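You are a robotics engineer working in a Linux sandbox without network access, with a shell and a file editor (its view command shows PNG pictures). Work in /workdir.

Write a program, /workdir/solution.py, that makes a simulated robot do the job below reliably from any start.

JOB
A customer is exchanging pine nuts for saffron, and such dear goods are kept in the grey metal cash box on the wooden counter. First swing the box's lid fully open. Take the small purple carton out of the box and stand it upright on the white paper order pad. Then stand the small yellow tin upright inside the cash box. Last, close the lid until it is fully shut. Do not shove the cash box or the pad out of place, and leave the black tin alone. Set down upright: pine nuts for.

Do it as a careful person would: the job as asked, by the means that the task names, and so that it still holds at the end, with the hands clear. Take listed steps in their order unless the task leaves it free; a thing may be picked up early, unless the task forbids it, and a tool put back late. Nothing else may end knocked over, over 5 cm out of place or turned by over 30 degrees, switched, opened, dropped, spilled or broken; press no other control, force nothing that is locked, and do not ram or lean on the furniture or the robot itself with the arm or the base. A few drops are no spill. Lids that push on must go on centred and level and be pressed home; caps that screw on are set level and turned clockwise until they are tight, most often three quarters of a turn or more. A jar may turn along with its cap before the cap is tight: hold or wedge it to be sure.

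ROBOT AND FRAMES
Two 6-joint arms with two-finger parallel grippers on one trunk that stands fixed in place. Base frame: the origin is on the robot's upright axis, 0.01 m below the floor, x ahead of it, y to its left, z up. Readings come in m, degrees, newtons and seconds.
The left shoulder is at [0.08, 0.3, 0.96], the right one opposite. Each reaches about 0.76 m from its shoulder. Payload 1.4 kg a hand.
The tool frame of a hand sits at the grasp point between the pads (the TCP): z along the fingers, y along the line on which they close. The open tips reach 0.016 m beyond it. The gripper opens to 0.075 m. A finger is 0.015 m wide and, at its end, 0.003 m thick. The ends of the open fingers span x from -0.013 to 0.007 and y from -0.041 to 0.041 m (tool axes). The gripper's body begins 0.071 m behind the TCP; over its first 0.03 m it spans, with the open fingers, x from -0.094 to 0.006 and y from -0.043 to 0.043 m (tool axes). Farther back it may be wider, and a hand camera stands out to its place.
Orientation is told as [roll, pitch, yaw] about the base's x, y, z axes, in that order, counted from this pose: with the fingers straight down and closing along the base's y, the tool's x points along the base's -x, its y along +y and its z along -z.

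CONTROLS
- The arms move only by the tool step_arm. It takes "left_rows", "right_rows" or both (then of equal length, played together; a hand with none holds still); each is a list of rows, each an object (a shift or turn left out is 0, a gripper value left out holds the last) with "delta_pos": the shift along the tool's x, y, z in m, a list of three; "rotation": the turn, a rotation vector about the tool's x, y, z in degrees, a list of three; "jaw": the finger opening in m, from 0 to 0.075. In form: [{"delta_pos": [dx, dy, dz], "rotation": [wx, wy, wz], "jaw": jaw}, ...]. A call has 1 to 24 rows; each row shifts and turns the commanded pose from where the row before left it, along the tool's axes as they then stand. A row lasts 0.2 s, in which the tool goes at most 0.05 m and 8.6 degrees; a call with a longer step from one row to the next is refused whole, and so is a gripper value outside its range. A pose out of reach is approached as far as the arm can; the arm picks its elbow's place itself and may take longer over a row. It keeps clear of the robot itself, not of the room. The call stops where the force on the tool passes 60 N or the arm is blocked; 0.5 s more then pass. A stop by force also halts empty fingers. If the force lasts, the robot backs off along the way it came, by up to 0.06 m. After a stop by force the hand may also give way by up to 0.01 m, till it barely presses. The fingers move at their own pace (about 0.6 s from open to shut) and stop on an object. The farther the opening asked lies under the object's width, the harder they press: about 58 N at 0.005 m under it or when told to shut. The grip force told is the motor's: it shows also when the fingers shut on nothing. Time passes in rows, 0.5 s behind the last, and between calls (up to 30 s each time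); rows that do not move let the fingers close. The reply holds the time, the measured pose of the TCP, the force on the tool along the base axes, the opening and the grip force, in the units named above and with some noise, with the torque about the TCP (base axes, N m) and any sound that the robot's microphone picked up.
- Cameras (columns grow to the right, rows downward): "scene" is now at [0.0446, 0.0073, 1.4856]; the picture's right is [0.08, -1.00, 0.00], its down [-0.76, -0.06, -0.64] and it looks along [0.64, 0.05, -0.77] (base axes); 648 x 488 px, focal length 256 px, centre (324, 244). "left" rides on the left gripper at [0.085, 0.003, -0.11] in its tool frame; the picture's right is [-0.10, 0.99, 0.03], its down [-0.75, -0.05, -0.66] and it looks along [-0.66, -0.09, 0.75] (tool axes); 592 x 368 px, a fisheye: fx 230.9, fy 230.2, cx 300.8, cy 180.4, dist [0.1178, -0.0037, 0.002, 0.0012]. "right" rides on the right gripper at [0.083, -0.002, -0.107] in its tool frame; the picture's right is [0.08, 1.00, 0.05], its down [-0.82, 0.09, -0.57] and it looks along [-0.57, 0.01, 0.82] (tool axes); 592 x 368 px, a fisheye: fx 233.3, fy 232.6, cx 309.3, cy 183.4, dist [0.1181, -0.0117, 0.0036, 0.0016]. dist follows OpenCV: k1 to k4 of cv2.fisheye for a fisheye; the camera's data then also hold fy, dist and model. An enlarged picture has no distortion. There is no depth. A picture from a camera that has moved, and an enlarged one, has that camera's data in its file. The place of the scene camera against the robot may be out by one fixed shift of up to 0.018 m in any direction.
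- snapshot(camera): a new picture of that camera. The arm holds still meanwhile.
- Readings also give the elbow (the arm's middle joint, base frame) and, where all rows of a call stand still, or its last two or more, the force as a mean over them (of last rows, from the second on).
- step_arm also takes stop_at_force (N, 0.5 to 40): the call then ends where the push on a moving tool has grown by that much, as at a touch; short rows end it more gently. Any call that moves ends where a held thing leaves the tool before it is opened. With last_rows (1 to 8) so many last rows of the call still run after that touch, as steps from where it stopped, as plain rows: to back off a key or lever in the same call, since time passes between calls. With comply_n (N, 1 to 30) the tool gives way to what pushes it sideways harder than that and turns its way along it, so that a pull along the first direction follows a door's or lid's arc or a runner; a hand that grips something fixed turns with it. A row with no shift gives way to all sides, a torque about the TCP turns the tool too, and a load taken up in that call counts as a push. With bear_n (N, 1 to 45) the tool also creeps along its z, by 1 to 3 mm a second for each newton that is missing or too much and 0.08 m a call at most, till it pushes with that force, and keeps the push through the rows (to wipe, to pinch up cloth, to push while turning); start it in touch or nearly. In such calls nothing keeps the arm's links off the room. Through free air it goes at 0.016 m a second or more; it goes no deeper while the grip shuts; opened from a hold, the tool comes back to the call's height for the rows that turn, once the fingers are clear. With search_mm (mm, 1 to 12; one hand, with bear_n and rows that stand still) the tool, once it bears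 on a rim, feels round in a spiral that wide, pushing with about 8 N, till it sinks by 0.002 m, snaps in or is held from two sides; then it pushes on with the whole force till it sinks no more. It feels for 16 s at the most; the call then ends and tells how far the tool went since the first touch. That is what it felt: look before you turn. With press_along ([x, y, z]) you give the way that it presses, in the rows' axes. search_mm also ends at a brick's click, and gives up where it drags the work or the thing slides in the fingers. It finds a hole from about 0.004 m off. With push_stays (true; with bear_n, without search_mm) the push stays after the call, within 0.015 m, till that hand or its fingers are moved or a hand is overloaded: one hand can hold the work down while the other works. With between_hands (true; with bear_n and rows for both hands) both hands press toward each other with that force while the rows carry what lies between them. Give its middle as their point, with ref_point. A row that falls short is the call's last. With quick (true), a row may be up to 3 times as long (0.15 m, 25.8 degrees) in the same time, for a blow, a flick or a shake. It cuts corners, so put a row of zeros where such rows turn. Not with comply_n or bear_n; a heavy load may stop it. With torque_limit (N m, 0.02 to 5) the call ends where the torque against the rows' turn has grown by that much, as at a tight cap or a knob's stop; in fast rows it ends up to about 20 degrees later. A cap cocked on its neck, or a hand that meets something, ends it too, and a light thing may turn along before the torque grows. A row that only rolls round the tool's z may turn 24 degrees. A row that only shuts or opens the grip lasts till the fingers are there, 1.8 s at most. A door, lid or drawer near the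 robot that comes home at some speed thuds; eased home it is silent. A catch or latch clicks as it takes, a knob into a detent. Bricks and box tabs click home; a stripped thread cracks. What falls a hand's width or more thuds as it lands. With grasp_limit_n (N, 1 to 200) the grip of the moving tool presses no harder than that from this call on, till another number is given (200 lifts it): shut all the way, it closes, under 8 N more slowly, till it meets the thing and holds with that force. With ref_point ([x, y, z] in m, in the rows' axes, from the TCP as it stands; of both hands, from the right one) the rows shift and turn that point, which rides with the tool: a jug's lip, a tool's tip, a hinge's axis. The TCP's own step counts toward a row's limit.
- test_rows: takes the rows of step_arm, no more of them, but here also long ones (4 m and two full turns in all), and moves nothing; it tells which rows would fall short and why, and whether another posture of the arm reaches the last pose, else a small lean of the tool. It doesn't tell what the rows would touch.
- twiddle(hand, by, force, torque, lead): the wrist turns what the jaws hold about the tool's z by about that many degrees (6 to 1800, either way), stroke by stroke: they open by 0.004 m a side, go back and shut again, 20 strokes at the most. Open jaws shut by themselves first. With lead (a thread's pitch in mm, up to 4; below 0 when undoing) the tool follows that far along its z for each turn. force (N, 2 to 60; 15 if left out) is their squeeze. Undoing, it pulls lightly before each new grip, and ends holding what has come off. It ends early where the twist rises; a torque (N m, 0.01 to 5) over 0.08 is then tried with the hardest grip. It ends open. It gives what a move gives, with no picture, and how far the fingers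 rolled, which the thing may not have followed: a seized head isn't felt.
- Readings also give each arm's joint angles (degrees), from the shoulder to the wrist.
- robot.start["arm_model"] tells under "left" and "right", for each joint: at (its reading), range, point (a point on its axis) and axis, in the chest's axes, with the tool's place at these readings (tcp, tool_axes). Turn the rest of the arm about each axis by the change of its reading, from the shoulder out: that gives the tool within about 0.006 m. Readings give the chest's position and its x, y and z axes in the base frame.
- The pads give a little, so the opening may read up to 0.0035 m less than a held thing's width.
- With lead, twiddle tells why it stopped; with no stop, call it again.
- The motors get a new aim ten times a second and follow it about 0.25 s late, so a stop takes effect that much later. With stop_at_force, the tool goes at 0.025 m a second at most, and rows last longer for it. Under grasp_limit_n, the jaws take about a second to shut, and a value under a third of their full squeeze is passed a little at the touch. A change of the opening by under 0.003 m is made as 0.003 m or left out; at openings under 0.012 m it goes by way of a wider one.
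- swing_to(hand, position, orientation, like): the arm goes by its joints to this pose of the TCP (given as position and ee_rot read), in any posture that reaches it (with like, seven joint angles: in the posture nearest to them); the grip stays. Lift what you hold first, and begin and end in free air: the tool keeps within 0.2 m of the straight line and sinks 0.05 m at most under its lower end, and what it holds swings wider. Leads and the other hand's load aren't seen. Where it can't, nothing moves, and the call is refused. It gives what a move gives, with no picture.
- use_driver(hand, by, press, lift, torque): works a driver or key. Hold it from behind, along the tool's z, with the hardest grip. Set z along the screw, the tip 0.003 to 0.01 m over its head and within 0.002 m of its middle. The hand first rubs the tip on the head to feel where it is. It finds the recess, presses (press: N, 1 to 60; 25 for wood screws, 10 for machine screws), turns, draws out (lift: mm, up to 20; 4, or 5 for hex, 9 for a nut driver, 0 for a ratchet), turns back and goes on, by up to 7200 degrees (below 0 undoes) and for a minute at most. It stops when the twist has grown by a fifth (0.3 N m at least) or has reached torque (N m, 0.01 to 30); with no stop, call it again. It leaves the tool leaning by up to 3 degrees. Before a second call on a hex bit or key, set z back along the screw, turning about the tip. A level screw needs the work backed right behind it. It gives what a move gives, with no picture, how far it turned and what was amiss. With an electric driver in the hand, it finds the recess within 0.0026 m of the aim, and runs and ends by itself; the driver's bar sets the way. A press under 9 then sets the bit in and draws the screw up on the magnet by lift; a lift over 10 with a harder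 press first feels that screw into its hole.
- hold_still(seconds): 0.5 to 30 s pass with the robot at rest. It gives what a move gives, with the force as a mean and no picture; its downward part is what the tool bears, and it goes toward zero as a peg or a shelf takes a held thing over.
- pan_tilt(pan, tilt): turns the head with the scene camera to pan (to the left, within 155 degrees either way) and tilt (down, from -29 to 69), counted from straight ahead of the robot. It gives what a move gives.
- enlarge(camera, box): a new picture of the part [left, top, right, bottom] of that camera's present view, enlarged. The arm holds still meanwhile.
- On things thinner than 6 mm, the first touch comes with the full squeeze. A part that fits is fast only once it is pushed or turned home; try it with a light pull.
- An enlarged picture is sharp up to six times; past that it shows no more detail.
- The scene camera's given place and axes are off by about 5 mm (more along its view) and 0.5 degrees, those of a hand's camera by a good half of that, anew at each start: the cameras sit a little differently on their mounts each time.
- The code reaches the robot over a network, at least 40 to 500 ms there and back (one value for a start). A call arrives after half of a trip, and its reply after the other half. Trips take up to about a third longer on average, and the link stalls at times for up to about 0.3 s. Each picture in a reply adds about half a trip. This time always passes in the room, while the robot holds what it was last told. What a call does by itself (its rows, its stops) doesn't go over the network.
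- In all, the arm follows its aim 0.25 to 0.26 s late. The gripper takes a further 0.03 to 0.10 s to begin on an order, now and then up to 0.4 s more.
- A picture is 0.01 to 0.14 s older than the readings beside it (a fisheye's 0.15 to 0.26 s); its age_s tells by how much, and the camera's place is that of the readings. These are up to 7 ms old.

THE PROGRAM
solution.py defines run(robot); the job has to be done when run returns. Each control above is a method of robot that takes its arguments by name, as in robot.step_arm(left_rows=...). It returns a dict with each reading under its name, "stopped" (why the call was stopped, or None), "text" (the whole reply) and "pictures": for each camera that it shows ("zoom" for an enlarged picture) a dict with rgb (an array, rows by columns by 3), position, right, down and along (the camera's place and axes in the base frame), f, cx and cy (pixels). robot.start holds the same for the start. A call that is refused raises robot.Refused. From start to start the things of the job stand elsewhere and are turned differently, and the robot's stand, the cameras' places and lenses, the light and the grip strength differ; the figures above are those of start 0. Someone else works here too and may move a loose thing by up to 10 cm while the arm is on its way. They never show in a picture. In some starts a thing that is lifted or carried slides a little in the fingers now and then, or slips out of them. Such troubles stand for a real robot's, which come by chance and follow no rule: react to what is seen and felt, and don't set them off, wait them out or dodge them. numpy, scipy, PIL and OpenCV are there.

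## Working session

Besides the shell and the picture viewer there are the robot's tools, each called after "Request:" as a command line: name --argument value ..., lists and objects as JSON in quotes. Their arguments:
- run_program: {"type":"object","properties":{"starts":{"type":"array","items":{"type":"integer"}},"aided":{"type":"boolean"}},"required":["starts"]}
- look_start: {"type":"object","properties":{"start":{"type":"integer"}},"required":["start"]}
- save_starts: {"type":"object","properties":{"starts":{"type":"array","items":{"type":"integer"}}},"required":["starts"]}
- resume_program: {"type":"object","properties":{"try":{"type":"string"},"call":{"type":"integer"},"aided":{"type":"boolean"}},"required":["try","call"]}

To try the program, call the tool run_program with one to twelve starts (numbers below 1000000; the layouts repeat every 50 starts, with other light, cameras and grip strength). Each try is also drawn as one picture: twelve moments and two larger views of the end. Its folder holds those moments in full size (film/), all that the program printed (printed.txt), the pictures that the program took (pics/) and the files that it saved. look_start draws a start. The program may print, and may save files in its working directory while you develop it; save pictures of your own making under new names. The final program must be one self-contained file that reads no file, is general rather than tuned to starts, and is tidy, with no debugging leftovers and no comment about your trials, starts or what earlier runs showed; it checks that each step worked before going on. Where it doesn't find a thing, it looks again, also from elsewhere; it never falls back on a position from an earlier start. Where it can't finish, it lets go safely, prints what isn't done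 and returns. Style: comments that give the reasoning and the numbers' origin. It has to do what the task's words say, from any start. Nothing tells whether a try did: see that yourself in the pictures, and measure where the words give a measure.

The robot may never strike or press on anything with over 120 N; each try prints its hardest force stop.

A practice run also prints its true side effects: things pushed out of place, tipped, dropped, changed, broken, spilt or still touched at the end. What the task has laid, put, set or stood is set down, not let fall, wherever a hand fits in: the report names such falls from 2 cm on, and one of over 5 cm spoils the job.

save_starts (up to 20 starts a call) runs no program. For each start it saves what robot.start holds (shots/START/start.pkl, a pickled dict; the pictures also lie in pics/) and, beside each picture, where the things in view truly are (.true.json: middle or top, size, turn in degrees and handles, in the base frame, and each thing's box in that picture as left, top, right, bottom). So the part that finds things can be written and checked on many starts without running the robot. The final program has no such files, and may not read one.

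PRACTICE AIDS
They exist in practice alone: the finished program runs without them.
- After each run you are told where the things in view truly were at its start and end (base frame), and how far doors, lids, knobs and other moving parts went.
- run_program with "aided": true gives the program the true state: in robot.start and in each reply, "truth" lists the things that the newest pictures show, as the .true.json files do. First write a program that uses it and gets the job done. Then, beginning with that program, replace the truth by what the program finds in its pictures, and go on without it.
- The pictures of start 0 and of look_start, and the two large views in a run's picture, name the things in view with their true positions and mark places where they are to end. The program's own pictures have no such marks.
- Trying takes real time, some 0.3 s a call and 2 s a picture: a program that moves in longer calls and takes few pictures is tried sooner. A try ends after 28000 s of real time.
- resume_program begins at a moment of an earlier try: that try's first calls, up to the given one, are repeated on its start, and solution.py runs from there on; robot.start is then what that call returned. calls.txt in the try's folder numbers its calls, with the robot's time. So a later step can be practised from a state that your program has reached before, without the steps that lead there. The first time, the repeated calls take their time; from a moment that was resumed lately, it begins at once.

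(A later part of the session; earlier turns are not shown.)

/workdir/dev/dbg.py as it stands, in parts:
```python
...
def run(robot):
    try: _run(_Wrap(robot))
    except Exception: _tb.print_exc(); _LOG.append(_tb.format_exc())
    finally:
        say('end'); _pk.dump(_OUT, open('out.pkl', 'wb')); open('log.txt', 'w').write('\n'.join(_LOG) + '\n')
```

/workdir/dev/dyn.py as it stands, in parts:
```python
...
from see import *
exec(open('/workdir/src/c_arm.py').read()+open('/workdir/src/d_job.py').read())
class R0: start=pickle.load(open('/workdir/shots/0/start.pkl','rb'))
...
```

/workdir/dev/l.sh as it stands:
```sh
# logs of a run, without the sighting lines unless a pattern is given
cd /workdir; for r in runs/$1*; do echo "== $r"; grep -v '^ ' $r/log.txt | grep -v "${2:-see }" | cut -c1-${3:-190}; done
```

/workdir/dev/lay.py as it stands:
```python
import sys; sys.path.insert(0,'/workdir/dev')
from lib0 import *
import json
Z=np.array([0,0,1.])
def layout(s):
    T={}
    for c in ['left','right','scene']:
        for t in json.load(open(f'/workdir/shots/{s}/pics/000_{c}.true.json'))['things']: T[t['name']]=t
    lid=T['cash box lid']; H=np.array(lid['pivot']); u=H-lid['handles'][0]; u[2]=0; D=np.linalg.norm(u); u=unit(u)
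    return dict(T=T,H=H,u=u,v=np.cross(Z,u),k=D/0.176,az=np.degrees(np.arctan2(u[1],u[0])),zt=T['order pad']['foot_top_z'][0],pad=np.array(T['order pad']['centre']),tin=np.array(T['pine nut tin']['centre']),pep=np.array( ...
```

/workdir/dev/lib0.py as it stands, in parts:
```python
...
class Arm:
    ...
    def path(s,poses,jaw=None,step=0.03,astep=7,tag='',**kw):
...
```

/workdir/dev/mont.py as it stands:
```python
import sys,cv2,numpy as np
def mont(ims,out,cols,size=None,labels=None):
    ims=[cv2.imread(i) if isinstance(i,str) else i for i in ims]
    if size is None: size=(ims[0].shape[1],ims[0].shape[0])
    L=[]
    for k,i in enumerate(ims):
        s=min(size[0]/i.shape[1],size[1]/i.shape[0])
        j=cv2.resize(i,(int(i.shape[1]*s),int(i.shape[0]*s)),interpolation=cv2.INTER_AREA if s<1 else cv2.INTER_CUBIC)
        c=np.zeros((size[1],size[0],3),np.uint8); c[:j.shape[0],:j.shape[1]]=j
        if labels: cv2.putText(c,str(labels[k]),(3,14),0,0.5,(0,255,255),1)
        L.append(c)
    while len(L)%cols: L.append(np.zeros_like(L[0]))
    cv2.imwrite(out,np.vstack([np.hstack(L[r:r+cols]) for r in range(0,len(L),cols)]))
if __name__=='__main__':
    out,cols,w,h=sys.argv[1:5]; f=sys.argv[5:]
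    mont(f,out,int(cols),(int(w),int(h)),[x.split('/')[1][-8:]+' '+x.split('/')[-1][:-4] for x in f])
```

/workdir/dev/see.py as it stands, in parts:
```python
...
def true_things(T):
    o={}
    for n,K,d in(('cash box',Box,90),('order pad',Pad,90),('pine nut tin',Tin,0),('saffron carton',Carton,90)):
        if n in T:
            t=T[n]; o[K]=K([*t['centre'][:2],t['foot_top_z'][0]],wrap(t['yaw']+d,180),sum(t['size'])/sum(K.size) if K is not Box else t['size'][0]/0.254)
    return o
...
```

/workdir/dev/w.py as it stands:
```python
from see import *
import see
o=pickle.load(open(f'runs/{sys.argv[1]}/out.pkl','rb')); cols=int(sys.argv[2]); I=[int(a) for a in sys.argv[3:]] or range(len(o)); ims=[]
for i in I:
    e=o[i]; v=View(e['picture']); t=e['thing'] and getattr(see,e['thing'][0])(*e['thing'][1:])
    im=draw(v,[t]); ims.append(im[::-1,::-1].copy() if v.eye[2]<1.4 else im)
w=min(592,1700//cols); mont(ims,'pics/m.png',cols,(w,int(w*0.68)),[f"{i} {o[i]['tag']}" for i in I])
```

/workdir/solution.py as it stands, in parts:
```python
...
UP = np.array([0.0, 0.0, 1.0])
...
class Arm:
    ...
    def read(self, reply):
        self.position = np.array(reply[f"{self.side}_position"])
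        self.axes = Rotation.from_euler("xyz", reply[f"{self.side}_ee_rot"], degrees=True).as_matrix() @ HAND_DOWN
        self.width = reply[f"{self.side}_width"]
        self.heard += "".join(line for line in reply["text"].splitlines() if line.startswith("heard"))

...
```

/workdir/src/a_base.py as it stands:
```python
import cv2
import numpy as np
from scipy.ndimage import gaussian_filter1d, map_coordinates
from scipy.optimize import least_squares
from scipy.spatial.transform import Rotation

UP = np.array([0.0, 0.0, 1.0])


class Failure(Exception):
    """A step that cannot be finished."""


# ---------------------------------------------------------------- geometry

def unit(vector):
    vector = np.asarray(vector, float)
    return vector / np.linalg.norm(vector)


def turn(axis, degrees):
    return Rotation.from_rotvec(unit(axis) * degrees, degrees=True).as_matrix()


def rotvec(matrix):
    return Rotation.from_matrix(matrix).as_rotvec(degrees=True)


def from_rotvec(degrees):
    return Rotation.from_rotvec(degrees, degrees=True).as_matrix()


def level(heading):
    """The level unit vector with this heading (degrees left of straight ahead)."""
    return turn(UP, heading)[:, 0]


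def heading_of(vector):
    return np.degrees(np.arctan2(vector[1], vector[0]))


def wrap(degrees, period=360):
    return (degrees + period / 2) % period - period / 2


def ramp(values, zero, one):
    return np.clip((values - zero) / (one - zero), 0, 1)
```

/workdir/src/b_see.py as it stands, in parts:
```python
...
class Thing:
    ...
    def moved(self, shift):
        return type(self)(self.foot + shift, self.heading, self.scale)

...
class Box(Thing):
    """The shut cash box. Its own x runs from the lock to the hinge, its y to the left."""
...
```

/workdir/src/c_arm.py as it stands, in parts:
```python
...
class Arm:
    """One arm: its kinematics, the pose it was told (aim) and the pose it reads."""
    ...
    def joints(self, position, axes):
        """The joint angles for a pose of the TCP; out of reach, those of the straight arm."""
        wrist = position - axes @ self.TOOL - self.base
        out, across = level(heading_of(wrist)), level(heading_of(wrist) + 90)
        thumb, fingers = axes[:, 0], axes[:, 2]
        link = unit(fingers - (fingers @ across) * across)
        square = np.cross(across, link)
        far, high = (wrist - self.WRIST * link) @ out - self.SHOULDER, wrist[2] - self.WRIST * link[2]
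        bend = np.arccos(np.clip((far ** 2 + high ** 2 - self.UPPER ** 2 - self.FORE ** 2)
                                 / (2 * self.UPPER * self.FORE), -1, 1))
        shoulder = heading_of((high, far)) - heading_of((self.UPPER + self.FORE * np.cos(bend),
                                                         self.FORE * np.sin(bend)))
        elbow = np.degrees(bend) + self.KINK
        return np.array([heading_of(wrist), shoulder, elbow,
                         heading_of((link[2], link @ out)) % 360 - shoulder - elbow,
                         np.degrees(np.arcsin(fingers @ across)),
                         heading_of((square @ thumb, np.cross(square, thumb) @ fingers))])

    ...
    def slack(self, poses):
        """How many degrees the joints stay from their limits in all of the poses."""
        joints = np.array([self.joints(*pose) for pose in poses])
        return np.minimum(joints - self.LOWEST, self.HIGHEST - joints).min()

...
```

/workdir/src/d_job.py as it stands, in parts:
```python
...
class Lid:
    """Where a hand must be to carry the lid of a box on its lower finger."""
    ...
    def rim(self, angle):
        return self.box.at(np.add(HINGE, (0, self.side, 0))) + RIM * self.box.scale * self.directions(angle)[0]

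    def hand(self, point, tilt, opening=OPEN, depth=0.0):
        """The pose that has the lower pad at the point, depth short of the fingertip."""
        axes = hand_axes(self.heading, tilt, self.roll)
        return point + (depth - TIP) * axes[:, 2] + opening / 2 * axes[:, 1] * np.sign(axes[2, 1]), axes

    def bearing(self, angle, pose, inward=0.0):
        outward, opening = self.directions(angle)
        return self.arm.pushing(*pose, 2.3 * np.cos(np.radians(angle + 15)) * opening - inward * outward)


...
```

Request:
run_program --starts '[2,5]' --aided true

```text
start 2: the program ran to its end; ended at 20 s after 13 calls; force stops 0; side effects: none; picture: runs/026_start2/film.png
truly, at the start (base frame, m): cash box lid middle [0.603, 0.167, 0.987], turned to -0.0 degrees (shut 0.0, open 105.0); saffron carton middle [0.584, 0.171, 0.941], turned 78.0 degrees; order pad middle [0.576, -0.146, 0.91], turned 11.0 degrees; pine nut tin middle [0.411, -0.099, 0.936], turned 180.0 degrees; pepper tin middle [0.43, -0.199, 0.936], turned 132.0 degrees; cash box middle [0.605, 0.167, 0.934], turned -102.0 degrees; cash register drawer middle [0.647, -0.448, 0.941], slid to 0.0 (shut 0.0, open 0.24); cash register void key middle [0.648, -0.298, 1.075], slid to -0.0 (shut 0.0, open 0.004); cash register drawer release key middle [0.645, -0.35, 1.075], slid to -0.0 (shut 0.0, open 0.004); cash register total key middle [0.638, -0.454, 1.075], slid to -0.0 (shut 0.0, open 0.004); cash register bag key middle [0.698, -0.301, 1.075], slid to -0.0 (shut 0.0, open 0.004); cash register juice key middle [0.695, -0.353, 1.075], slid to -0.0 (shut 0.0, open 0.004); cash register chestnuts key middle [0.692, -0.405, 1.075], slid to -0.0 (shut 0.0,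 open 0.004)
truly, at the end (base frame, m): cash box lid middle [0.603, 0.167, 0.987], turned to -0.0 degrees (shut 0.0, open 105.0); saffron carton middle [0.584, 0.171, 0.941], turned 78.0 degrees; order pad middle [0.576, -0.146, 0.91], turned 11.0 degrees; pine nut tin middle [0.411, -0.099, 0.936], turned 180.0 degrees; cash box middle [0.605, 0.167, 0.934], turned -102.0 degrees; pepper tin middle [0.43, -0.199, 0.936], turned 132.0 degrees; cash register total key middle [0.638, -0.454, 1.075], slid to -0.0 (shut 0.0, open 0.004); cash register drawer release key middle [0.645, -0.35, 1.075], slid to -0.0 (shut 0.0, open 0.004); cash register void key middle [0.648, -0.298, 1.075], slid to -0.0 (shut 0.0, open 0.004); cash register drawer middle [0.647, -0.448, 0.941], slid to 0.0 (shut 0.0, open 0.24); cash register parsley key middle [0.688, -0.457, 1.075], slid to -0.0 (shut 0.0, open 0.004); cash register chestnuts key middle [0.692, -0.405, 1.075], slid to -0.0 (shut 0.0, open 0.004); cash register juice key middle [0.695, -0.353, 1.075], slid to -0.0 (shut 0.0, open 0.004); cash register bag key middle [0.698, -0.301, 1.075], slid to -0.0 (shut 0.0, open 0.004)
truly, parts that move: cash box lid turns from 0 (shut) to 105 (open) degrees: -0 at the start, -0 to -0 on the way, -0 at the end; cash register drawer slides from 0 (shut) to 240 (open) mm: 0 at the start, 0 to 0 on the way, 0 at the end; cash register void key slides from 0 (shut) to 4 (open) mm: -0 at the start, -0 to -0 on the way, -0 at the end; cash register drawer release key slides from 0 (shut) to 4 (open) mm: -0 at the start, -0 to -0 on the way, -0 at the end; cash register total key slides from 0 (shut) to 4 (open) mm: -0 at the start, -0 to -0 on the way, -0 at the end; cash register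 bag key slides from 0 (shut) to 4 (open) mm: -0 at the start, -0 to -0 on the way, -0 at the end; cash register juice key slides from 0 (shut) to 4 (open) mm: -0 at the start, -0 to -0 on the way, -0 at the end; cash register chestnuts key slides from 0 (shut) to 4 (open) mm: -0 at the start, -0 to -0 on the way, -0 at the end
Traceback (most recent call last):
  File "solution.py", line 718, in run
    try: _run(_Wrap(robot))
         ~~~~^^^^^^^^^^^^^^
  File "solution.py", line 684, in run
    Job(robot).do()
    ~~~~~~~~~~~~~^^
  File "solution.py", line 676, in do
    felt = self.open_lid()
  File "solution.py", line 605, in open_lid
    self.touch_wall(lid, gap)
    ~~~~~~~~~~~~~~~^^^^^^^^^^
  File "solution.py", line 568, in touch_wall
    wall, axes = lid.under_lip()
                 ^^^^^^^^^^^^^
AttributeError: 'Lid' object has no attribute 'under_lip'

start 5: the program ran to its end; ended at 20 s after 13 calls; force stops 0; side effects: none; picture: runs/026_start5/film.png
truly, at the start (base frame, m): cash box lid middle [0.453, 0.084, 0.968], turned to -0.0 degrees (shut 0.0, open 105.0); saffron carton middle [0.435, 0.08, 0.926], turned 104.0 degrees; order pad middle [0.583, -0.133, 0.895], turned 142.0 degrees; pine nut tin middle [0.368, -0.167, 0.922], turned 52.0 degrees; pepper tin middle [0.363, -0.312, 0.922], turned 44.0 degrees; cash box middle [0.455, 0.085, 0.918], turned -76.0 degrees; cash register total key middle [0.644, -0.451, 1.06], slid to -0.0 (shut 0.0, open 0.004); cash register drawer release key middle [0.632, -0.348, 1.06], slid to -0.0 (shut 0.0, open 0.004); cash register void key middle [0.626, -0.296, 1.06], slid to -0.0 (shut 0.0, open 0.004); cash register drawer middle [0.652, -0.444, 0.926], slid to 0.0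 (shut 0.0, open 0.24)
truly, at the end (base frame, m): cash box lid middle [0.453, 0.084, 0.968], turned to -0.0 degrees (shut 0.0, open 105.0); saffron carton middle [0.435, 0.08, 0.926], turned 104.0 degrees; order pad middle [0.583, -0.133, 0.895], turned 142.0 degrees; pine nut tin middle [0.368, -0.167, 0.922], turned 52.0 degrees; cash box middle [0.455, 0.085, 0.918], turned -76.0 degrees; pepper tin middle [0.363, -0.312, 0.922], turned 44.0 degrees; cash register drawer release key middle [0.632, -0.348, 1.06], slid to -0.0 (shut 0.0, open 0.004); cash register total key middle [0.644, -0.451, 1.06], slid to -0.0 (shut 0.0, open 0.004); cash register void key middle [0.626, -0.296, 1.06], slid to -0.0 (shut 0.0, open 0.004); cash register chestnuts key middle [0.688, -0.394, 1.06], slid to -0.0 (shut 0.0, open 0.004); cash register juice key middle [0.682, -0.342, 1.06], slid to -0.0 (shut 0.0, open 0.004); cash register parsley key middle [0.694, -0.446, 1.06], slid to -0.0 (shut 0.0, open 0.004); cash register drawer middle [0.652, -0.444, 0.926], slid to 0.0 (shut 0.0, open 0.24); cash register bag key middle [0.676, -0.291, 1.06], slid to -0.0 (shut 0.0, open 0.004)
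truly, parts that move: cash box lid turns from 0 (shut) to 105 (open) degrees: -0 at the start, -0 to -0 on the way, -0 at the end; cash register total key slides from 0 (shut) to 4 (open) mm: -0 at the start, -0 to -0 on the way, -0 at the end; cash register drawer release key slides from 0 (shut) to 4 (open) mm: -0 at the start, -0 to -0 on the way, -0 at the end; cash register void key slides from 0 (shut) to 4 (open) mm: -0 at the start, -0 to -0 on the way, -0 at the end; cash register drawer slides from 0 (shut) to 240 (open) mm: 0 at the start, 0 to 0 on the way, 0 at the end; cash register chestnuts key slides from 0 (shut) to 4 (open) mm: -0 at the start, -0 to -0 on the way, -0 at the end; cash register juice key slides from 0 (shut) to 4 (open) mm: -0 at the start, -0 to -0 on the way, -0 at the end; cash register parsley key slides from 0 (shut) to 4 (open) mm: -0 at the start, -0 to -0 on the way, -0 at the end
Traceback (most recent call last):
  File "solution.py", line 718, in run
    try: _run(_Wrap(robot))
         ~~~~^^^^^^^^^^^^^^
  File "solution.py", line 684, in run
    Job(robot).do()
    ~~~~~~~~~~~~~^^
  File "solution.py", line 676, in do
    felt = self.open_lid()
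  File "solution.py", line 605, in open_lid
    self.touch_wall(lid, gap)
    ~~~~~~~~~~~~~~~^^^^^^^^^^
  File "solution.py", line 568, in touch_wall
    wall, axes = lid.under_lip()
                 ^^^^^^^^^^^^^
AttributeError: 'Lid' object has no attribute 'under_lip'
```

```bash
cd /workdir && sh dev/l.sh 026
```

```text
== runs/026_start2
#9 lid plan -5 -90 18 || lid -0.0 box 0,0 y0 t0
#13 lock shift [ -2.9 -13.   -5. ] || lid -0.0 box 0,0 y0 t0
Traceback (most recent call last):
AttributeError: 'Lid' object has no attribute 'under_lip'

#13 end || lid -0.0 box 0,0 y0 t0
== runs/026_start5
#9 lid plan -5 90 11.43 || lid -0.0 box 0,0 y0 t0
#13 lock shift [  3.1 -13.  -11.7] || lid -0.0 box 0,0 y0 t0
Traceback (most recent call last):
AttributeError: 'Lid' object has no attribute 'under_lip'

#13 end || lid -0.0 box 0,0 y0 t0
```

```bash
cd /workdir && python - <<'E'
s=open('src/d_job.py').read()
s=s.replace('''    def bearing(''','''    def under_lip(self):
        return self.hand(self.rim(0) - 0.04 * self.box.scale * UP, 75)

    def bearing(''')
open('src/d_job.py','w').write(s)
E
cat > dev/chk.py <<'E'
# crude lint: unknown attributes and names, unused definitions
import ast,builtins,numpy as np,cv2,sys
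from scipy.spatial.transform import Rotation
t=ast.parse(open('/workdir/solution.py').read()); N=list(ast.walk(t))
d={n.name for n in N if isinstance(n,(ast.FunctionDef,ast.ClassDef))}|{n.id for n in N if isinstance(n,ast.Name) and isinstance(n.ctx,ast.Store)}|{n.attr for n in N if isinstance(n,ast.Attribute) and isinstance(n.ctx,ast.Store)}|{a.asname or a.name for n in N if isinstance(n,(ast.Import,ast.ImportFrom)) for a in n.names}
args={n.arg for n in N if isinstance(n,ast.arg)}|{n.name for n in N if isinstance(n,ast.ExceptHandler)}
k=set().union(*map(dir,(np,np.ndarray,np.linalg,cv2,Rotation,str,list,dict,set)))|set('step_arm snapshot enlarge hold_still pan_tilt test_rows print_exc format_exc dump query'.split())
bad={n.attr for n in N if isinstance(n,ast.Attribute)}-d-k|{n.id for n in N if isinstance(n,ast.Name)}-d-args-set(dir(builtins))
if bad: print('UNKNOWN',bad)
if len(sys.argv)>1: print('unused',d-{n.attr for n in N if isinstance(n,ast.Attribute) and isinstance(n.ctx,ast.Load)}-{n.id for n in N if isinstance(n,ast.Name) and isinstance(n.ctx,ast.Load)})
E
cat > dev/build.sh <<'E'
cd /workdir; cat src/[a-z]_*.py $1 dev/dbg.py > solution.py; python dev/chk.py
E
sed -i 's/except Exception: _tb.print_exc(); _LOG/except Exception as e: print(repr(e)); _LOG/' dev/dbg.py; sh dev/build.sh
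```

```text
UNKNOWN {'write'}
```

Request:
run_program --starts '[2,5]' --aided true

```text
start 2: the program ran to its end; ended at 58 s after 54 calls; force stops 0; side effects: none; picture: runs/027_start2/film.png
truly, at the start (base frame, m): cash box lid middle [0.603, 0.167, 0.987], turned to -0.0 degrees (shut 0.0, open 105.0); saffron carton middle [0.584, 0.171, 0.941], turned 78.0 degrees; order pad middle [0.576, -0.146, 0.91], turned 11.0 degrees; pine nut tin middle [0.411, -0.099, 0.936], turned 180.0 degrees; pepper tin middle [0.43, -0.199, 0.936], turned 132.0 degrees; cash box middle [0.605, 0.167, 0.934], turned -102.0 degrees; cash register drawer middle [0.647, -0.448, 0.941], slid to 0.0 (shut 0.0, open 0.24); cash register void key middle [0.648, -0.298, 1.075], slid to -0.0 (shut 0.0, open 0.004); cash register drawer release key middle [0.645, -0.35, 1.075], slid to -0.0 (shut 0.0, open 0.004); cash register total key middle [0.638, -0.454, 1.075], slid to -0.0 (shut 0.0, open 0.004); cash register bag key middle [0.698, -0.301, 1.075], slid to -0.0 (shut 0.0, open 0.004); cash register juice key middle [0.695, -0.353, 1.075], slid to -0.0 (shut 0.0, open 0.004); cash register chestnuts key middle [0.692, -0.405, 1.075], slid to -0.0 (shut 0.0, open 0.004)
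truly, at the end (base frame, m): cash box lid middle [0.608, 0.166, 0.987], turned to -0.0 degrees (shut 0.0, open 105.0); saffron carton middle [0.589, 0.17, 0.941], turned 78.0 degrees; order pad middle [0.576, -0.146, 0.91], turned 11.0 degrees; pine nut tin middle [0.411, -0.099, 0.936], turned 180.0 degrees; pepper tin middle [0.43, -0.199, 0.936], turned 132.0 degrees; cash register total key middle [0.638, -0.454, 1.075], slid to -0.0 (shut 0.0, open 0.004); cash register drawer release key middle [0.645, -0.35, 1.075], slid to -0.0 (shut 0.0, open 0.004); cash register void key middle [0.648, -0.298, 1.075], slid to -0.0 (shut 0.0, open 0.004); cash register drawer middle [0.647, -0.448, 0.941], slid to 0.0 (shut 0.0, open 0.24); cash register parsley key middle [0.688, -0.457, 1.075], slid to -0.0 (shut 0.0, open 0.004); cash register chestnuts key middle [0.692, -0.405, 1.075], slid to -0.0 (shut 0.0, open 0.004); cash register juice key middle [0.695, -0.353, 1.075], slid to -0.0 (shut 0.0, open 0.004); cash register bag key middle [0.698, -0.301, 1.075], slid to -0.0 (shut 0.0, open 0.004)
truly, parts that move: cash box lid turns from 0 (shut) to 105 (open) degrees: -0 at the start, -0 to -0 on the way, -0 at the end; cash register drawer slides from 0 (shut) to 240 (open) mm: 0 at the start, 0 to 0 on the way, 0 at the end; cash register void key slides from 0 (shut) to 4 (open) mm: -0 at the start, -0 to -0 on the way, -0 at the end; cash register drawer release key slides from 0 (shut) to 4 (open) mm: -0 at the start, -0 to -0 on the way, -0 at the end; cash register total key slides from 0 (shut) to 4 (open) mm: -0 at the start, -0 to -0 on the way, -0 at the end; cash register bag key slides from 0 (shut) to 4 (open) mm: -0 at the start, -0 to -0 on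 the way, -0 at the end; cash register juice key slides from 0 (shut) to 4 (open) mm: -0 at the start, -0 to -0 on the way, -0 at the end; cash register chestnuts key slides from 0 (shut) to 4 (open) mm: -0 at the start, -0 to -0 on the way, -0 at the end
AttributeError("'NoneType' object has no attribute 'middle'")

start 5: the program ran to its end; ended at 117 s after 86 calls; force stops 0; side effects: none; picture: runs/027_start5/film.png
truly, at the start (base frame, m): cash box lid middle [0.453, 0.084, 0.968], turned to -0.0 degrees (shut 0.0, open 105.0); saffron carton middle [0.435, 0.08, 0.926], turned 104.0 degrees; order pad middle [0.583, -0.133, 0.895], turned 142.0 degrees; pine nut tin middle [0.368, -0.167, 0.922], turned 52.0 degrees; pepper tin middle [0.363, -0.312, 0.922], turned 44.0 degrees; cash box middle [0.455, 0.085, 0.918], turned -76.0 degrees; cash register total key middle [0.644, -0.451, 1.06], slid to -0.0 (shut 0.0, open 0.004); cash register drawer release key middle [0.632, -0.348, 1.06], slid to -0.0 (shut 0.0, open 0.004); cash register void key middle [0.626, -0.296, 1.06], slid to -0.0 (shut 0.0, open 0.004); cash register drawer middle [0.652, -0.444, 0.926], slid to 0.0 (shut 0.0, open 0.24)
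truly, at the end (base frame, m): cash box lid middle [0.591, 0.119, 1.026], turned to 105.0 degrees (shut 0.0, open 105.0); saffron carton middle [0.445, 0.079, 0.926], turned 105.0 degrees; order pad middle [0.583, -0.133, 0.895], turned 142.0 degrees; pine nut tin middle [0.368, -0.167, 0.922], turned 52.0 degrees; pepper tin middle [0.363, -0.312, 0.922], turned 44.0 degrees; cash register drawer release key middle [0.632, -0.348, 1.06], slid to -0.0 (shut 0.0, open 0.004); cash register total key middle [0.644, -0.451, 1.06], slid to -0.0 (shut 0.0, open 0.004); cash register void key middle [0.626, -0.296, 1.06], slid to -0.0 (shut 0.0, open 0.004); cash register chestnuts key middle [0.688, -0.394, 1.06], slid to -0.0 (shut 0.0, open 0.004); cash register juice key middle [0.682, -0.342, 1.06], slid to -0.0 (shut 0.0, open 0.004); cash register parsley key middle [0.694, -0.446, 1.06], slid to -0.0 (shut 0.0, open 0.004); cash register drawer middle [0.652, -0.444, 0.926], slid to 0.0 (shut 0.0, open 0.24); cash register bag key middle [0.676, -0.291, 1.06], slid to -0.0 (shut 0.0, open 0.004); cash box middle [0.464, 0.084, 0.918], turned -75.0 degrees
truly, parts that move: cash box lid turns from 0 (shut) to 105 (open) degrees: -0 at the start, -0 to 105 on the way, 105 at the end; cash register total key slides from 0 (shut) to 4 (open) mm: -0 at the start, -0 to -0 on the way, -0 at the end; cash register drawer release key slides from 0 (shut) to 4 (open) mm: -0 at the start, -0 to -0 on the way, -0 at the end; cash register void key slides from 0 (shut) to 4 (open) mm: -0 at the start, -0 to -0 on the way, -0 at the end; cash register drawer slides from 0 (shut) to 240 (open) mm: 0 at the start, 0 to 0 on the way, 0 at the end; cash register chestnuts key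 slides from 0 (shut) to 4 (open) mm: -0 at the start, -0 to -0 on the way, -0 at the end; cash register juice key slides from 0 (shut) to 4 (open) mm: -0 at the start, -0 to -0 on the way, -0 at the end; cash register parsley key slides from 0 (shut) to 4 (open) mm: -0 at the start, -0 to -0 on the way, -0 at the end
```

```bash
cd /workdir && sh dev/l.sh 027
```

```text
== runs/027_start2
#9 lid plan -5 -90 18 || lid -0.0 box 0,0 y0 t0
#13 lock shift [ -2.9 -13.   -5. ] || lid -0.0 box 0,0 y0 t0
#35 touched 3.6 [-5.1  1.1  3.1] || lid -0.0 box 3,-1 y0 t0 carton [0.588, 0.17, 0.941] t0 y78
#37 lock shift [-1.4 -6.5  1.7] || lid -0.0 box 3,-1 y0 t0
#39 FLICK 0.13 -0.03823 0.06797 [-0.1 -0.   3.8] || lid -0.0 box 5,-2 y0 t0 carton [0.589, 0.17, 0.941] t0 y78
#42 arc 30 [-2.2  1.2 -3.2] || lid -0.0 box 5,-2 y0 t0
#43 arc 45 [-3.5  1.7 -2. ] || lid -0.0 box 5,-2 y0 t0
#44 arc 60 [-3.2  1.4 -1.1] || lid -0.0 box 5,-2 y0 t0
#45 arc 70 [-2.2  1.9 -1.2] || lid -0.0 box 5,-2 y0 t0
#46 arc 75 [-3.   3.1  3.8] || lid -0.0 box 5,-2 y0 t0
#47 arc 80 [-3.1  1.7  4.1] || lid -0.0 box 5,-2 y0 t0
#48 arc 85 [-3.3  1.5  3.9] || lid -0.0 box 5,-2 y0 t0
#49 arc 90 [-3.3  0.9  4.5] || lid -0.0 box 5,-2 y0 t0
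#50 arc 100 [-3.4  2.9  4.4] || lid -0.0 box 5,-2 y0 t0
Traceback (most recent call last):
AttributeError: 'NoneType' object has no attribute 'middle'

#54 end || lid -0.0 box 5,-2 y0 t0
== runs/027_start5
#9 lid plan -5 90 11.43 || lid -0.0 box 0,0 y0 t0
#13 lock shift [  3.1 -13.  -11.7] || lid -0.0 box 0,0 y0 t0
#43 touched 0.8 [ 7.2 -0.7  4.6] || lid -0.0 box 1,0 y0 t0 carton [0.436, 0.08, 0.926] t0 y104
#45 lock shift [ 0.8 -3.2 -1.7] || lid -0.0 box 1,0 y0 t0
#47 FLICK 0.13 -0.03381 0.04859 [-1.7 -2.9 -0.7] || lid 12.3 box 6,0 y1 t0 carton [0.442, 0.08, 0.926] t0 y105
#50 arc 30 [ -5.5  -6.1 -10.5] || lid 21.2 box 9,-1 y1 t0 carton [0.445, 0.079, 0.926] t0 y106
#51 arc 45 [-7.2 -4.1  0.4] || lid 37.8 box 9,-1 y2 t0
#52 arc 60 [-3.2 -0.3 -2.2] || lid 49.0 box 9,-1 y2 t0
#53 arc 70 [-4.   0.4 -5.1] || lid 52.2 box 9,-1 y2 t0
#54 arc 75 [-4.2  1.3 -2.6] || lid 57.7 box 9,-1 y2 t0
#55 arc 80 [-4.1  1.5 -0.5] || lid 63.2 box 10,-1 y2 t0
#56 arc 85 [-3.7  1.8  1.2] || lid 68.6 box 10,-1 y2 t0
#57 arc 90 [-3.7  1.3  2.5] || lid 73.7 box 10,-1 y2 t0
#58 arc 100 [-4.1  0.6  2.8] || lid 105.0 box 12,0 y2 t6 carton [0.449, 0.08, 0.936] t6 y106
#63 close plan -10 -90 -0.9666 || lid 105.0 box 9,-1 y1 t0
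#69 pinched 0 || lid 105.0 box 9,-1 y1 t0
#70 pull 90 [ 3.1  0.4 -4.3] 0 || lid 105.0 box 9,-1 y1 t0
#71 pull 75 [ 2.9 -0.3 -0.8] 0 || lid 105.0 box 9,-1 y1 t0
#72 pull 60 [ 2.5 -0.9 -0.6] 0 || lid 105.0 box 9,-1 y1 t0
#73 opening 0.02 || lid 105.0 box 9,-1 y1 t0
#74 opening 0.045 || lid 105.0 box 9,-1 y1 t0
#75 opening 0.075 || lid 105.0 box 9,-1 y1 t0
#78 lower 45 [ 2.2 -0.5  2.4]  || lid 105.0 box 9,-1 y1 t0
#79 lower 30 [ 2.  -0.6  2.4]  || lid 105.0 box 9,-1 y1 t0
#80 lower 15 [0.9 0.2 2.9]  || lid 105.0 box 9,-1 y1 t0
#81 lower 3 [1.4 0.7 2.1]  || lid 105.0 box 9,-1 y1 t0
#84 out  || lid 105.0 box 9,-1 y1 t0
#86 end || lid 105.0 box 9,-1 y1 t0
```

```bash
cd /workdir && sed -i "s/dump query/dump query write/" dev/chk.py; python dev/w.py 027_start2 3 5 6 && cp pics/m.png pics/a.png && python dev/w.py 027_start5 3 5 6 7 8 9 10 && python -c "
import cv2,numpy as np
cv2.imwrite('pics/m.png',np.vstack([cv2.imread('pics/a.png'),cv2.imread('pics/m.png')]))"
```

```text
(no output)
```

View /workdir/pics/m.png

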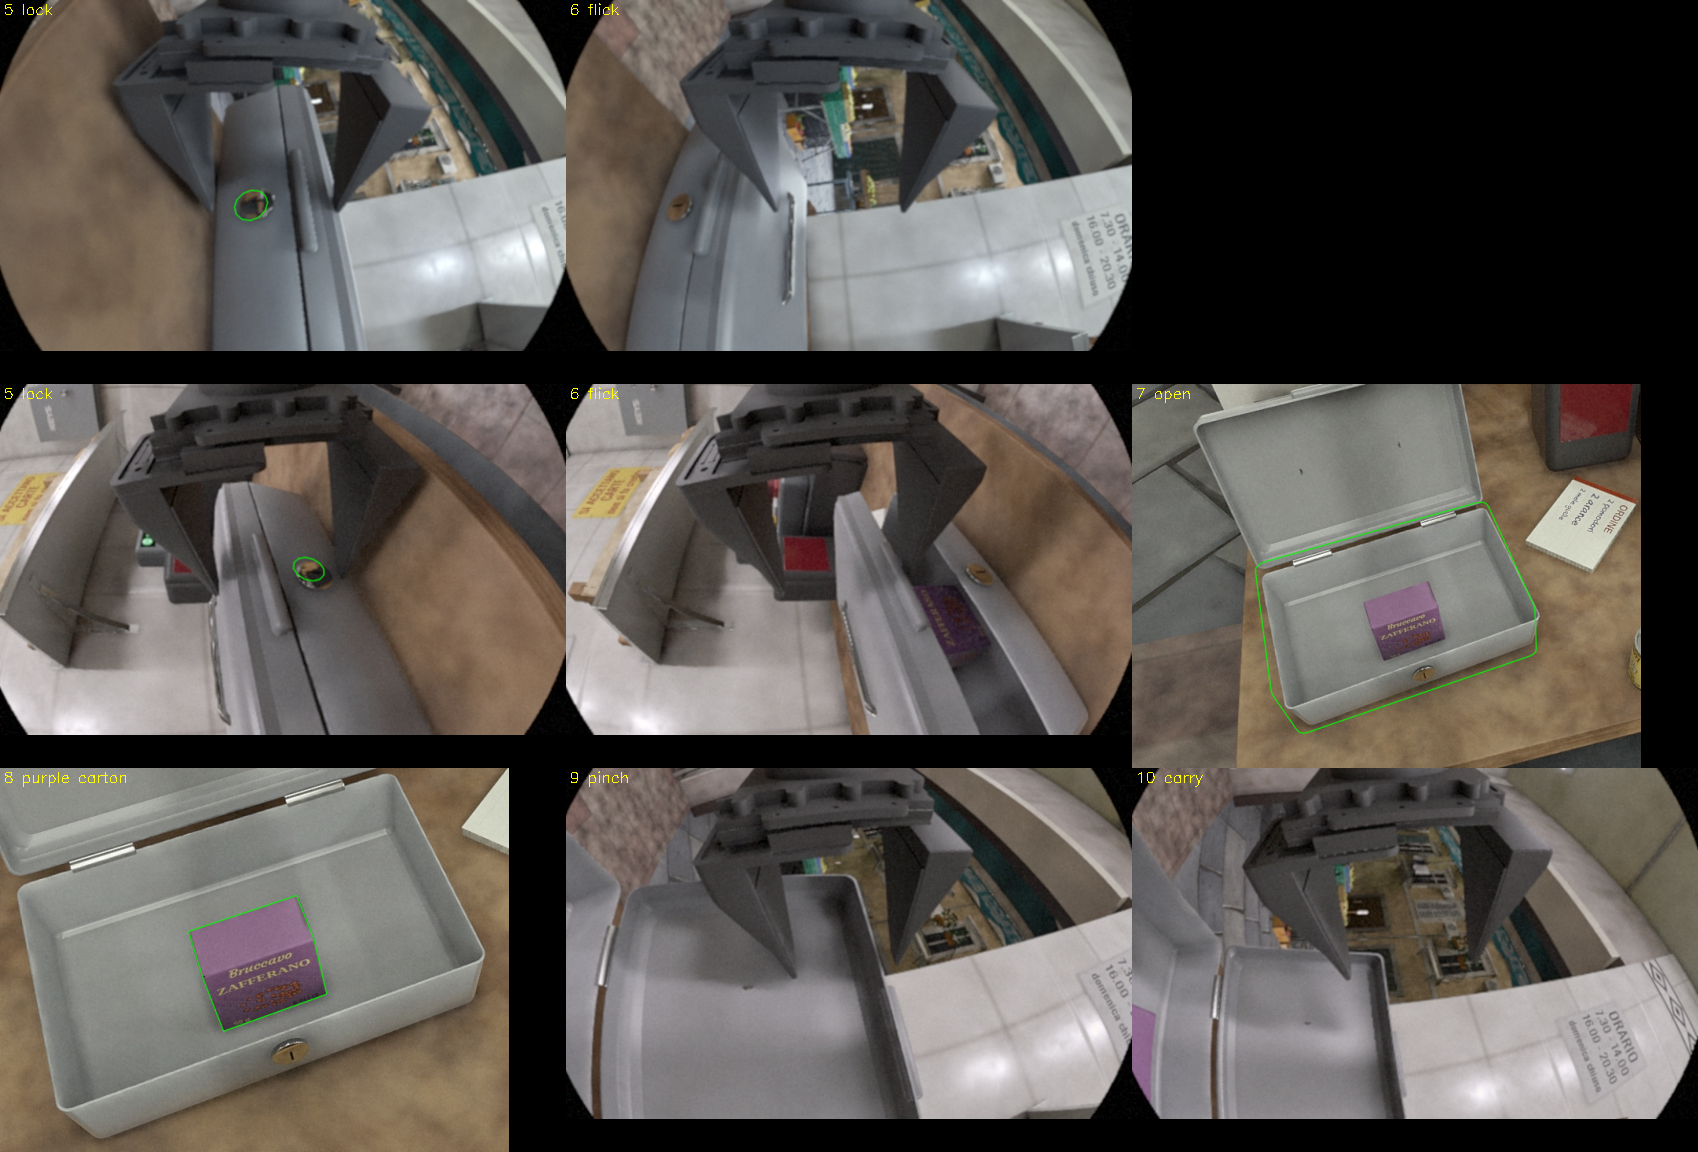

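```bash
cd /workdir && cat > dev/t13.py <<'E'
from dyn import *
arm=Arm(R0,'left'); arm.LOWEST=np.array([-100,-60,18,-88,-88,-118])
for s in range(50):
    L=layout(s); box=true_things(L['T'])[Box]; ahead=level(box.heading); line=f"{s:2d} {box.foot[0]:.2f} {box.foot[1]:5.2f} {box.heading:3.0f} k{box.scale:.2f} {L['k']:.2f}"
    far=box.moved(0.02*ahead); near=box.moved(-0.015*ahead); worst=99
    for roll in(-90,90):
        def low(sk):
            l=Lid(near,arm,box.heading+sk,roll); return arm.slack([l.hand(l.rim(0)-0.05*ahead+h*UP,80) for h in(-.03,.1)]+[l.hand(l.rim(40),88)])
        a=max((min(low(sk),15)+0.6*sk,sk,low(sk)) for sk in(-5,-15,-25))
        def high(sk,side,t):
            l=Lid(far,arm,box.heading+sk,roll,side); return arm.slack([l.hand(l.rim(62),105,0,.026),l.hand(l.rim(105),t,0,.026)])
        b=max((min(high(sk,side,t),5)*10+0.4*sk-side*200-(t-80)*.5,sk,side,t,high(sk,side,t)) for sk in(-5,-15,-25,-35) for side in(0,0.02,0.08) for t in(80,90,100))
        line+=f' | {roll} low {a[1]} {a[2]:.0f} high {b[1]} {b[2]} {b[3]} {b[4]:.0f}'
        if roll<0: easy=a[1]==-5 and b[1:4]==(-5,0,80)
    if not easy: print(line)
E
python dev/t13.py
```

```text
 2 0.60  0.17 -12 k1.04 1.04 | -90 low -5 18 high -5 0 90 23 | 90 low -5 16 high -5 0 80 8
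 5 0.46  0.09  14 k0.99 0.99 | -90 low -15 5 high -5 0 80 5 | 90 low -5 10 high -5 0 80 7
 6 0.51  0.05  21 k0.96 0.96 | -90 low -25 13 high -5 0 80 10 | 90 low -5 10 high -15 0 80 11
 9 0.57 -0.01 -12 k1.05 1.04 | -90 low -5 23 high -5 0 100 10 | 90 low -5 29 high -15 0.02 100 9
11 0.62  0.18  -7 k1.02 1.01 | -90 low -5 20 high -5 0 90 17 | 90 low -5 21 high -5 0 90 19
13 0.55  0.10  17 k0.97 0.97 | -90 low -15 16 high -5 0 80 16 | 90 low -5 19 high -5 0 80 12
14 0.56 -0.04   5 k1.05 1.05 | -90 low -5 11 high -5 0.02 80 11 | 90 low -5 24 high -25 0 90 5
20 0.58  0.02   2 k1.04 1.03 | -90 low -5 18 high -5 0.02 80 7 | 90 low -5 30 high -15 0.02 90 12
23 0.56 -0.03  -4 k1.00 1.00 | -90 low -5 18 high -5 0.02 80 16 | 90 low -5 30 high -25 0.02 80 9Traceback (most recent call last):
  File "/workdir/dev/t13.py", line 4, in <module>
    L=layout(s); box=true_things(L['T'])[Box]; ahead=level(box.heading); line=f"{s:2d} {box.foot[0]:.2f} {box.foot[1]:5.2f} {box.heading:3.0f} k{box.scale:.2f} {L['k']:.2f}"
                     ~~~~~~~~~~~~~~~~~~~^^^^^
KeyError: <class 'see.Box'>
```

```bash
cd /workdir && cat >> dev/see.py <<'E'
def true_box(L): return Box([*(L['H']-0.0855*L['k']*L['u'])[:2],L['zt']],L['az'],L['k'])
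E
sed -i "s/box=true_things(L\['T'\])\[Box\]/box=true_box(L)/" dev/t13.py; python dev/t13.py | tail -n +2; python -c "
import sys; sys.path.insert(0,'dev')
from see import *
for s in (4,29,44): L=layout(s); print(L['H'],L['k'],L['az'],L['T'].get('cash box',{}).get('centre'))"
```

```text
 5 0.46  0.09  14 k0.99 0.99 | -90 low -15 6 high -5 0 80 5 | 90 low -5 10 high -5 0 80 7
 6 0.51  0.05  21 k0.96 0.96 | -90 low -25 14 high -5 0 80 10 | 90 low -5 10 high -5 0.02 80 5
 9 0.57 -0.01 -12 k1.04 1.04 | -90 low -5 23 high -5 0 100 6 | 90 low -5 29 high -25 0.02 100 15
11 0.63  0.18  -6 k1.01 1.01 | -90 low -5 21 high -5 0 90 16 | 90 low -5 22 high -5 0 90 17
13 0.55  0.10  17 k0.97 0.97 | -90 low -15 16 high -5 0 80 16 | 90 low -5 19 high -5 0 80 12
14 0.56 -0.04   5 k1.05 1.05 | -90 low -5 11 high -5 0.02 80 10 | 90 low -5 24 high -35 0.02 80 9
20 0.58  0.02   2 k1.03 1.03 | -90 low -5 18 high -5 0 90 20 | 90 low -5 30 high -15 0.02 90 10
23 0.56 -0.03  -4 k1.00 1.00 | -90 low -5 18 high -5 0.02 80 14 | 90 low -5 30 high -15 0.02 90 15
27 0.51 -0.08   4 k0.91 0.91 | -90 low -15 15 high -5 0 80 21 | 90 low -5 19 high -15 0.02 80 12
32 0.58  0.01 -18 k1.03 1.03 | -90 low -5 23 high -5 0 100 10 | 90 low -5 28 high -15 0.02 90 6
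33 0.56  0.04  21 k0.94 0.94 | -90 low -15 10 high -5 0 80 16 | 90 low -5 14 high -5 0.02 80 8
34 0.54 -0.00   8 k1.03 1.03 | -90 low -15 16 high -5 0 80 22 | 90 low -5 20 high -15 0 80 10
37 0.50  0.06   9 k0.94 0.94 | -90 low -15 16 high -5 0 80 12 | 90 low -5 18 high -5 0 80 13
38 0.53  0.00  15 k1.02 1.02 | -90 low -15 9 high -5 0 80 16 | 90 low -5 13 high -5 0.02 80 8
43 0.62 -0.04   6 k0.94 0.94 | -90 low -5 14 high -15 0.08 80 6 | 90 low -5 29 high -25 0.08 90 18
45 0.55  0.01 -20 k1.03 1.03 | -90 low -5 19 high -5 0 90 24 | 90 low -5 24 high -5 0 90 17
49 0.55  0.02  12 k0.99 0.99 | -90 low -15 15 high -5 0 80 18 | 90 low -5 19 high -5 0.02 80 12
[0.75 0.17 0.97] 1.0397727272727275 0.0 [0.656, 0.168, 0.938]
[0.75 0.11 0.96] 1.0454082252584478 8.438377977823926 [0.664, 0.101, 0.929]
[0.74 0.16 0.95] 0.9549850178392962 -6.490771634475673 [0.653, 0.171, 0.928]
```

```bash
cd /workdir && python - <<'E'
s=open('src/c_arm.py').read()
s=s.replace('''        bend = np.arccos(np.clip((far ** 2 + high ** 2 - self.UPPER ** 2 - self.FORE ** 2)
                                 / (2 * self.UPPER * self.FORE), -1, 1))
''','''        stretch = (far ** 2 + high ** 2 - self.UPPER ** 2 - self.FORE ** 2) / (2 * self.UPPER * self.FORE)
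        bend = np.arccos(max(stretch, -1)) if stretch < 1 else 2.25 * (1 - stretch)
''').replace("out of reach, those of the straight arm.","the elbow loses a degree for each mm out of reach.")
open('src/c_arm.py','w').write(s)
E
sed -i 's/b\[1:4\]==(-5,0,80)/b[2]<0.05 and b[4]>3/; s/a\[1\]==-5 and //; s/for side in(0,0.02,0.08)/for side in(0,0.02,0.05,0.09)/; s/for sk in(-5,-15,-25,-35)/for sk in(5,-5,-15,-25,-35)/' dev/t13.py; python dev/t13.py
```

```text
 4 0.66  0.17   0 k1.04 1.04 | -90 low -5 26 high 5 0.09 100 -8 | 90 low -5 29 high -15 0.09 100 -7
29 0.67  0.10   8 k1.05 1.05 | -90 low -5 20 high 5 0.09 100 8 | 90 low -5 30 high -25 0.09 100 7
43 0.62 -0.04   6 k0.94 0.94 | -90 low -5 14 high -5 0.05 90 10 | 90 low -5 29 high -15 0.09 90 5
```

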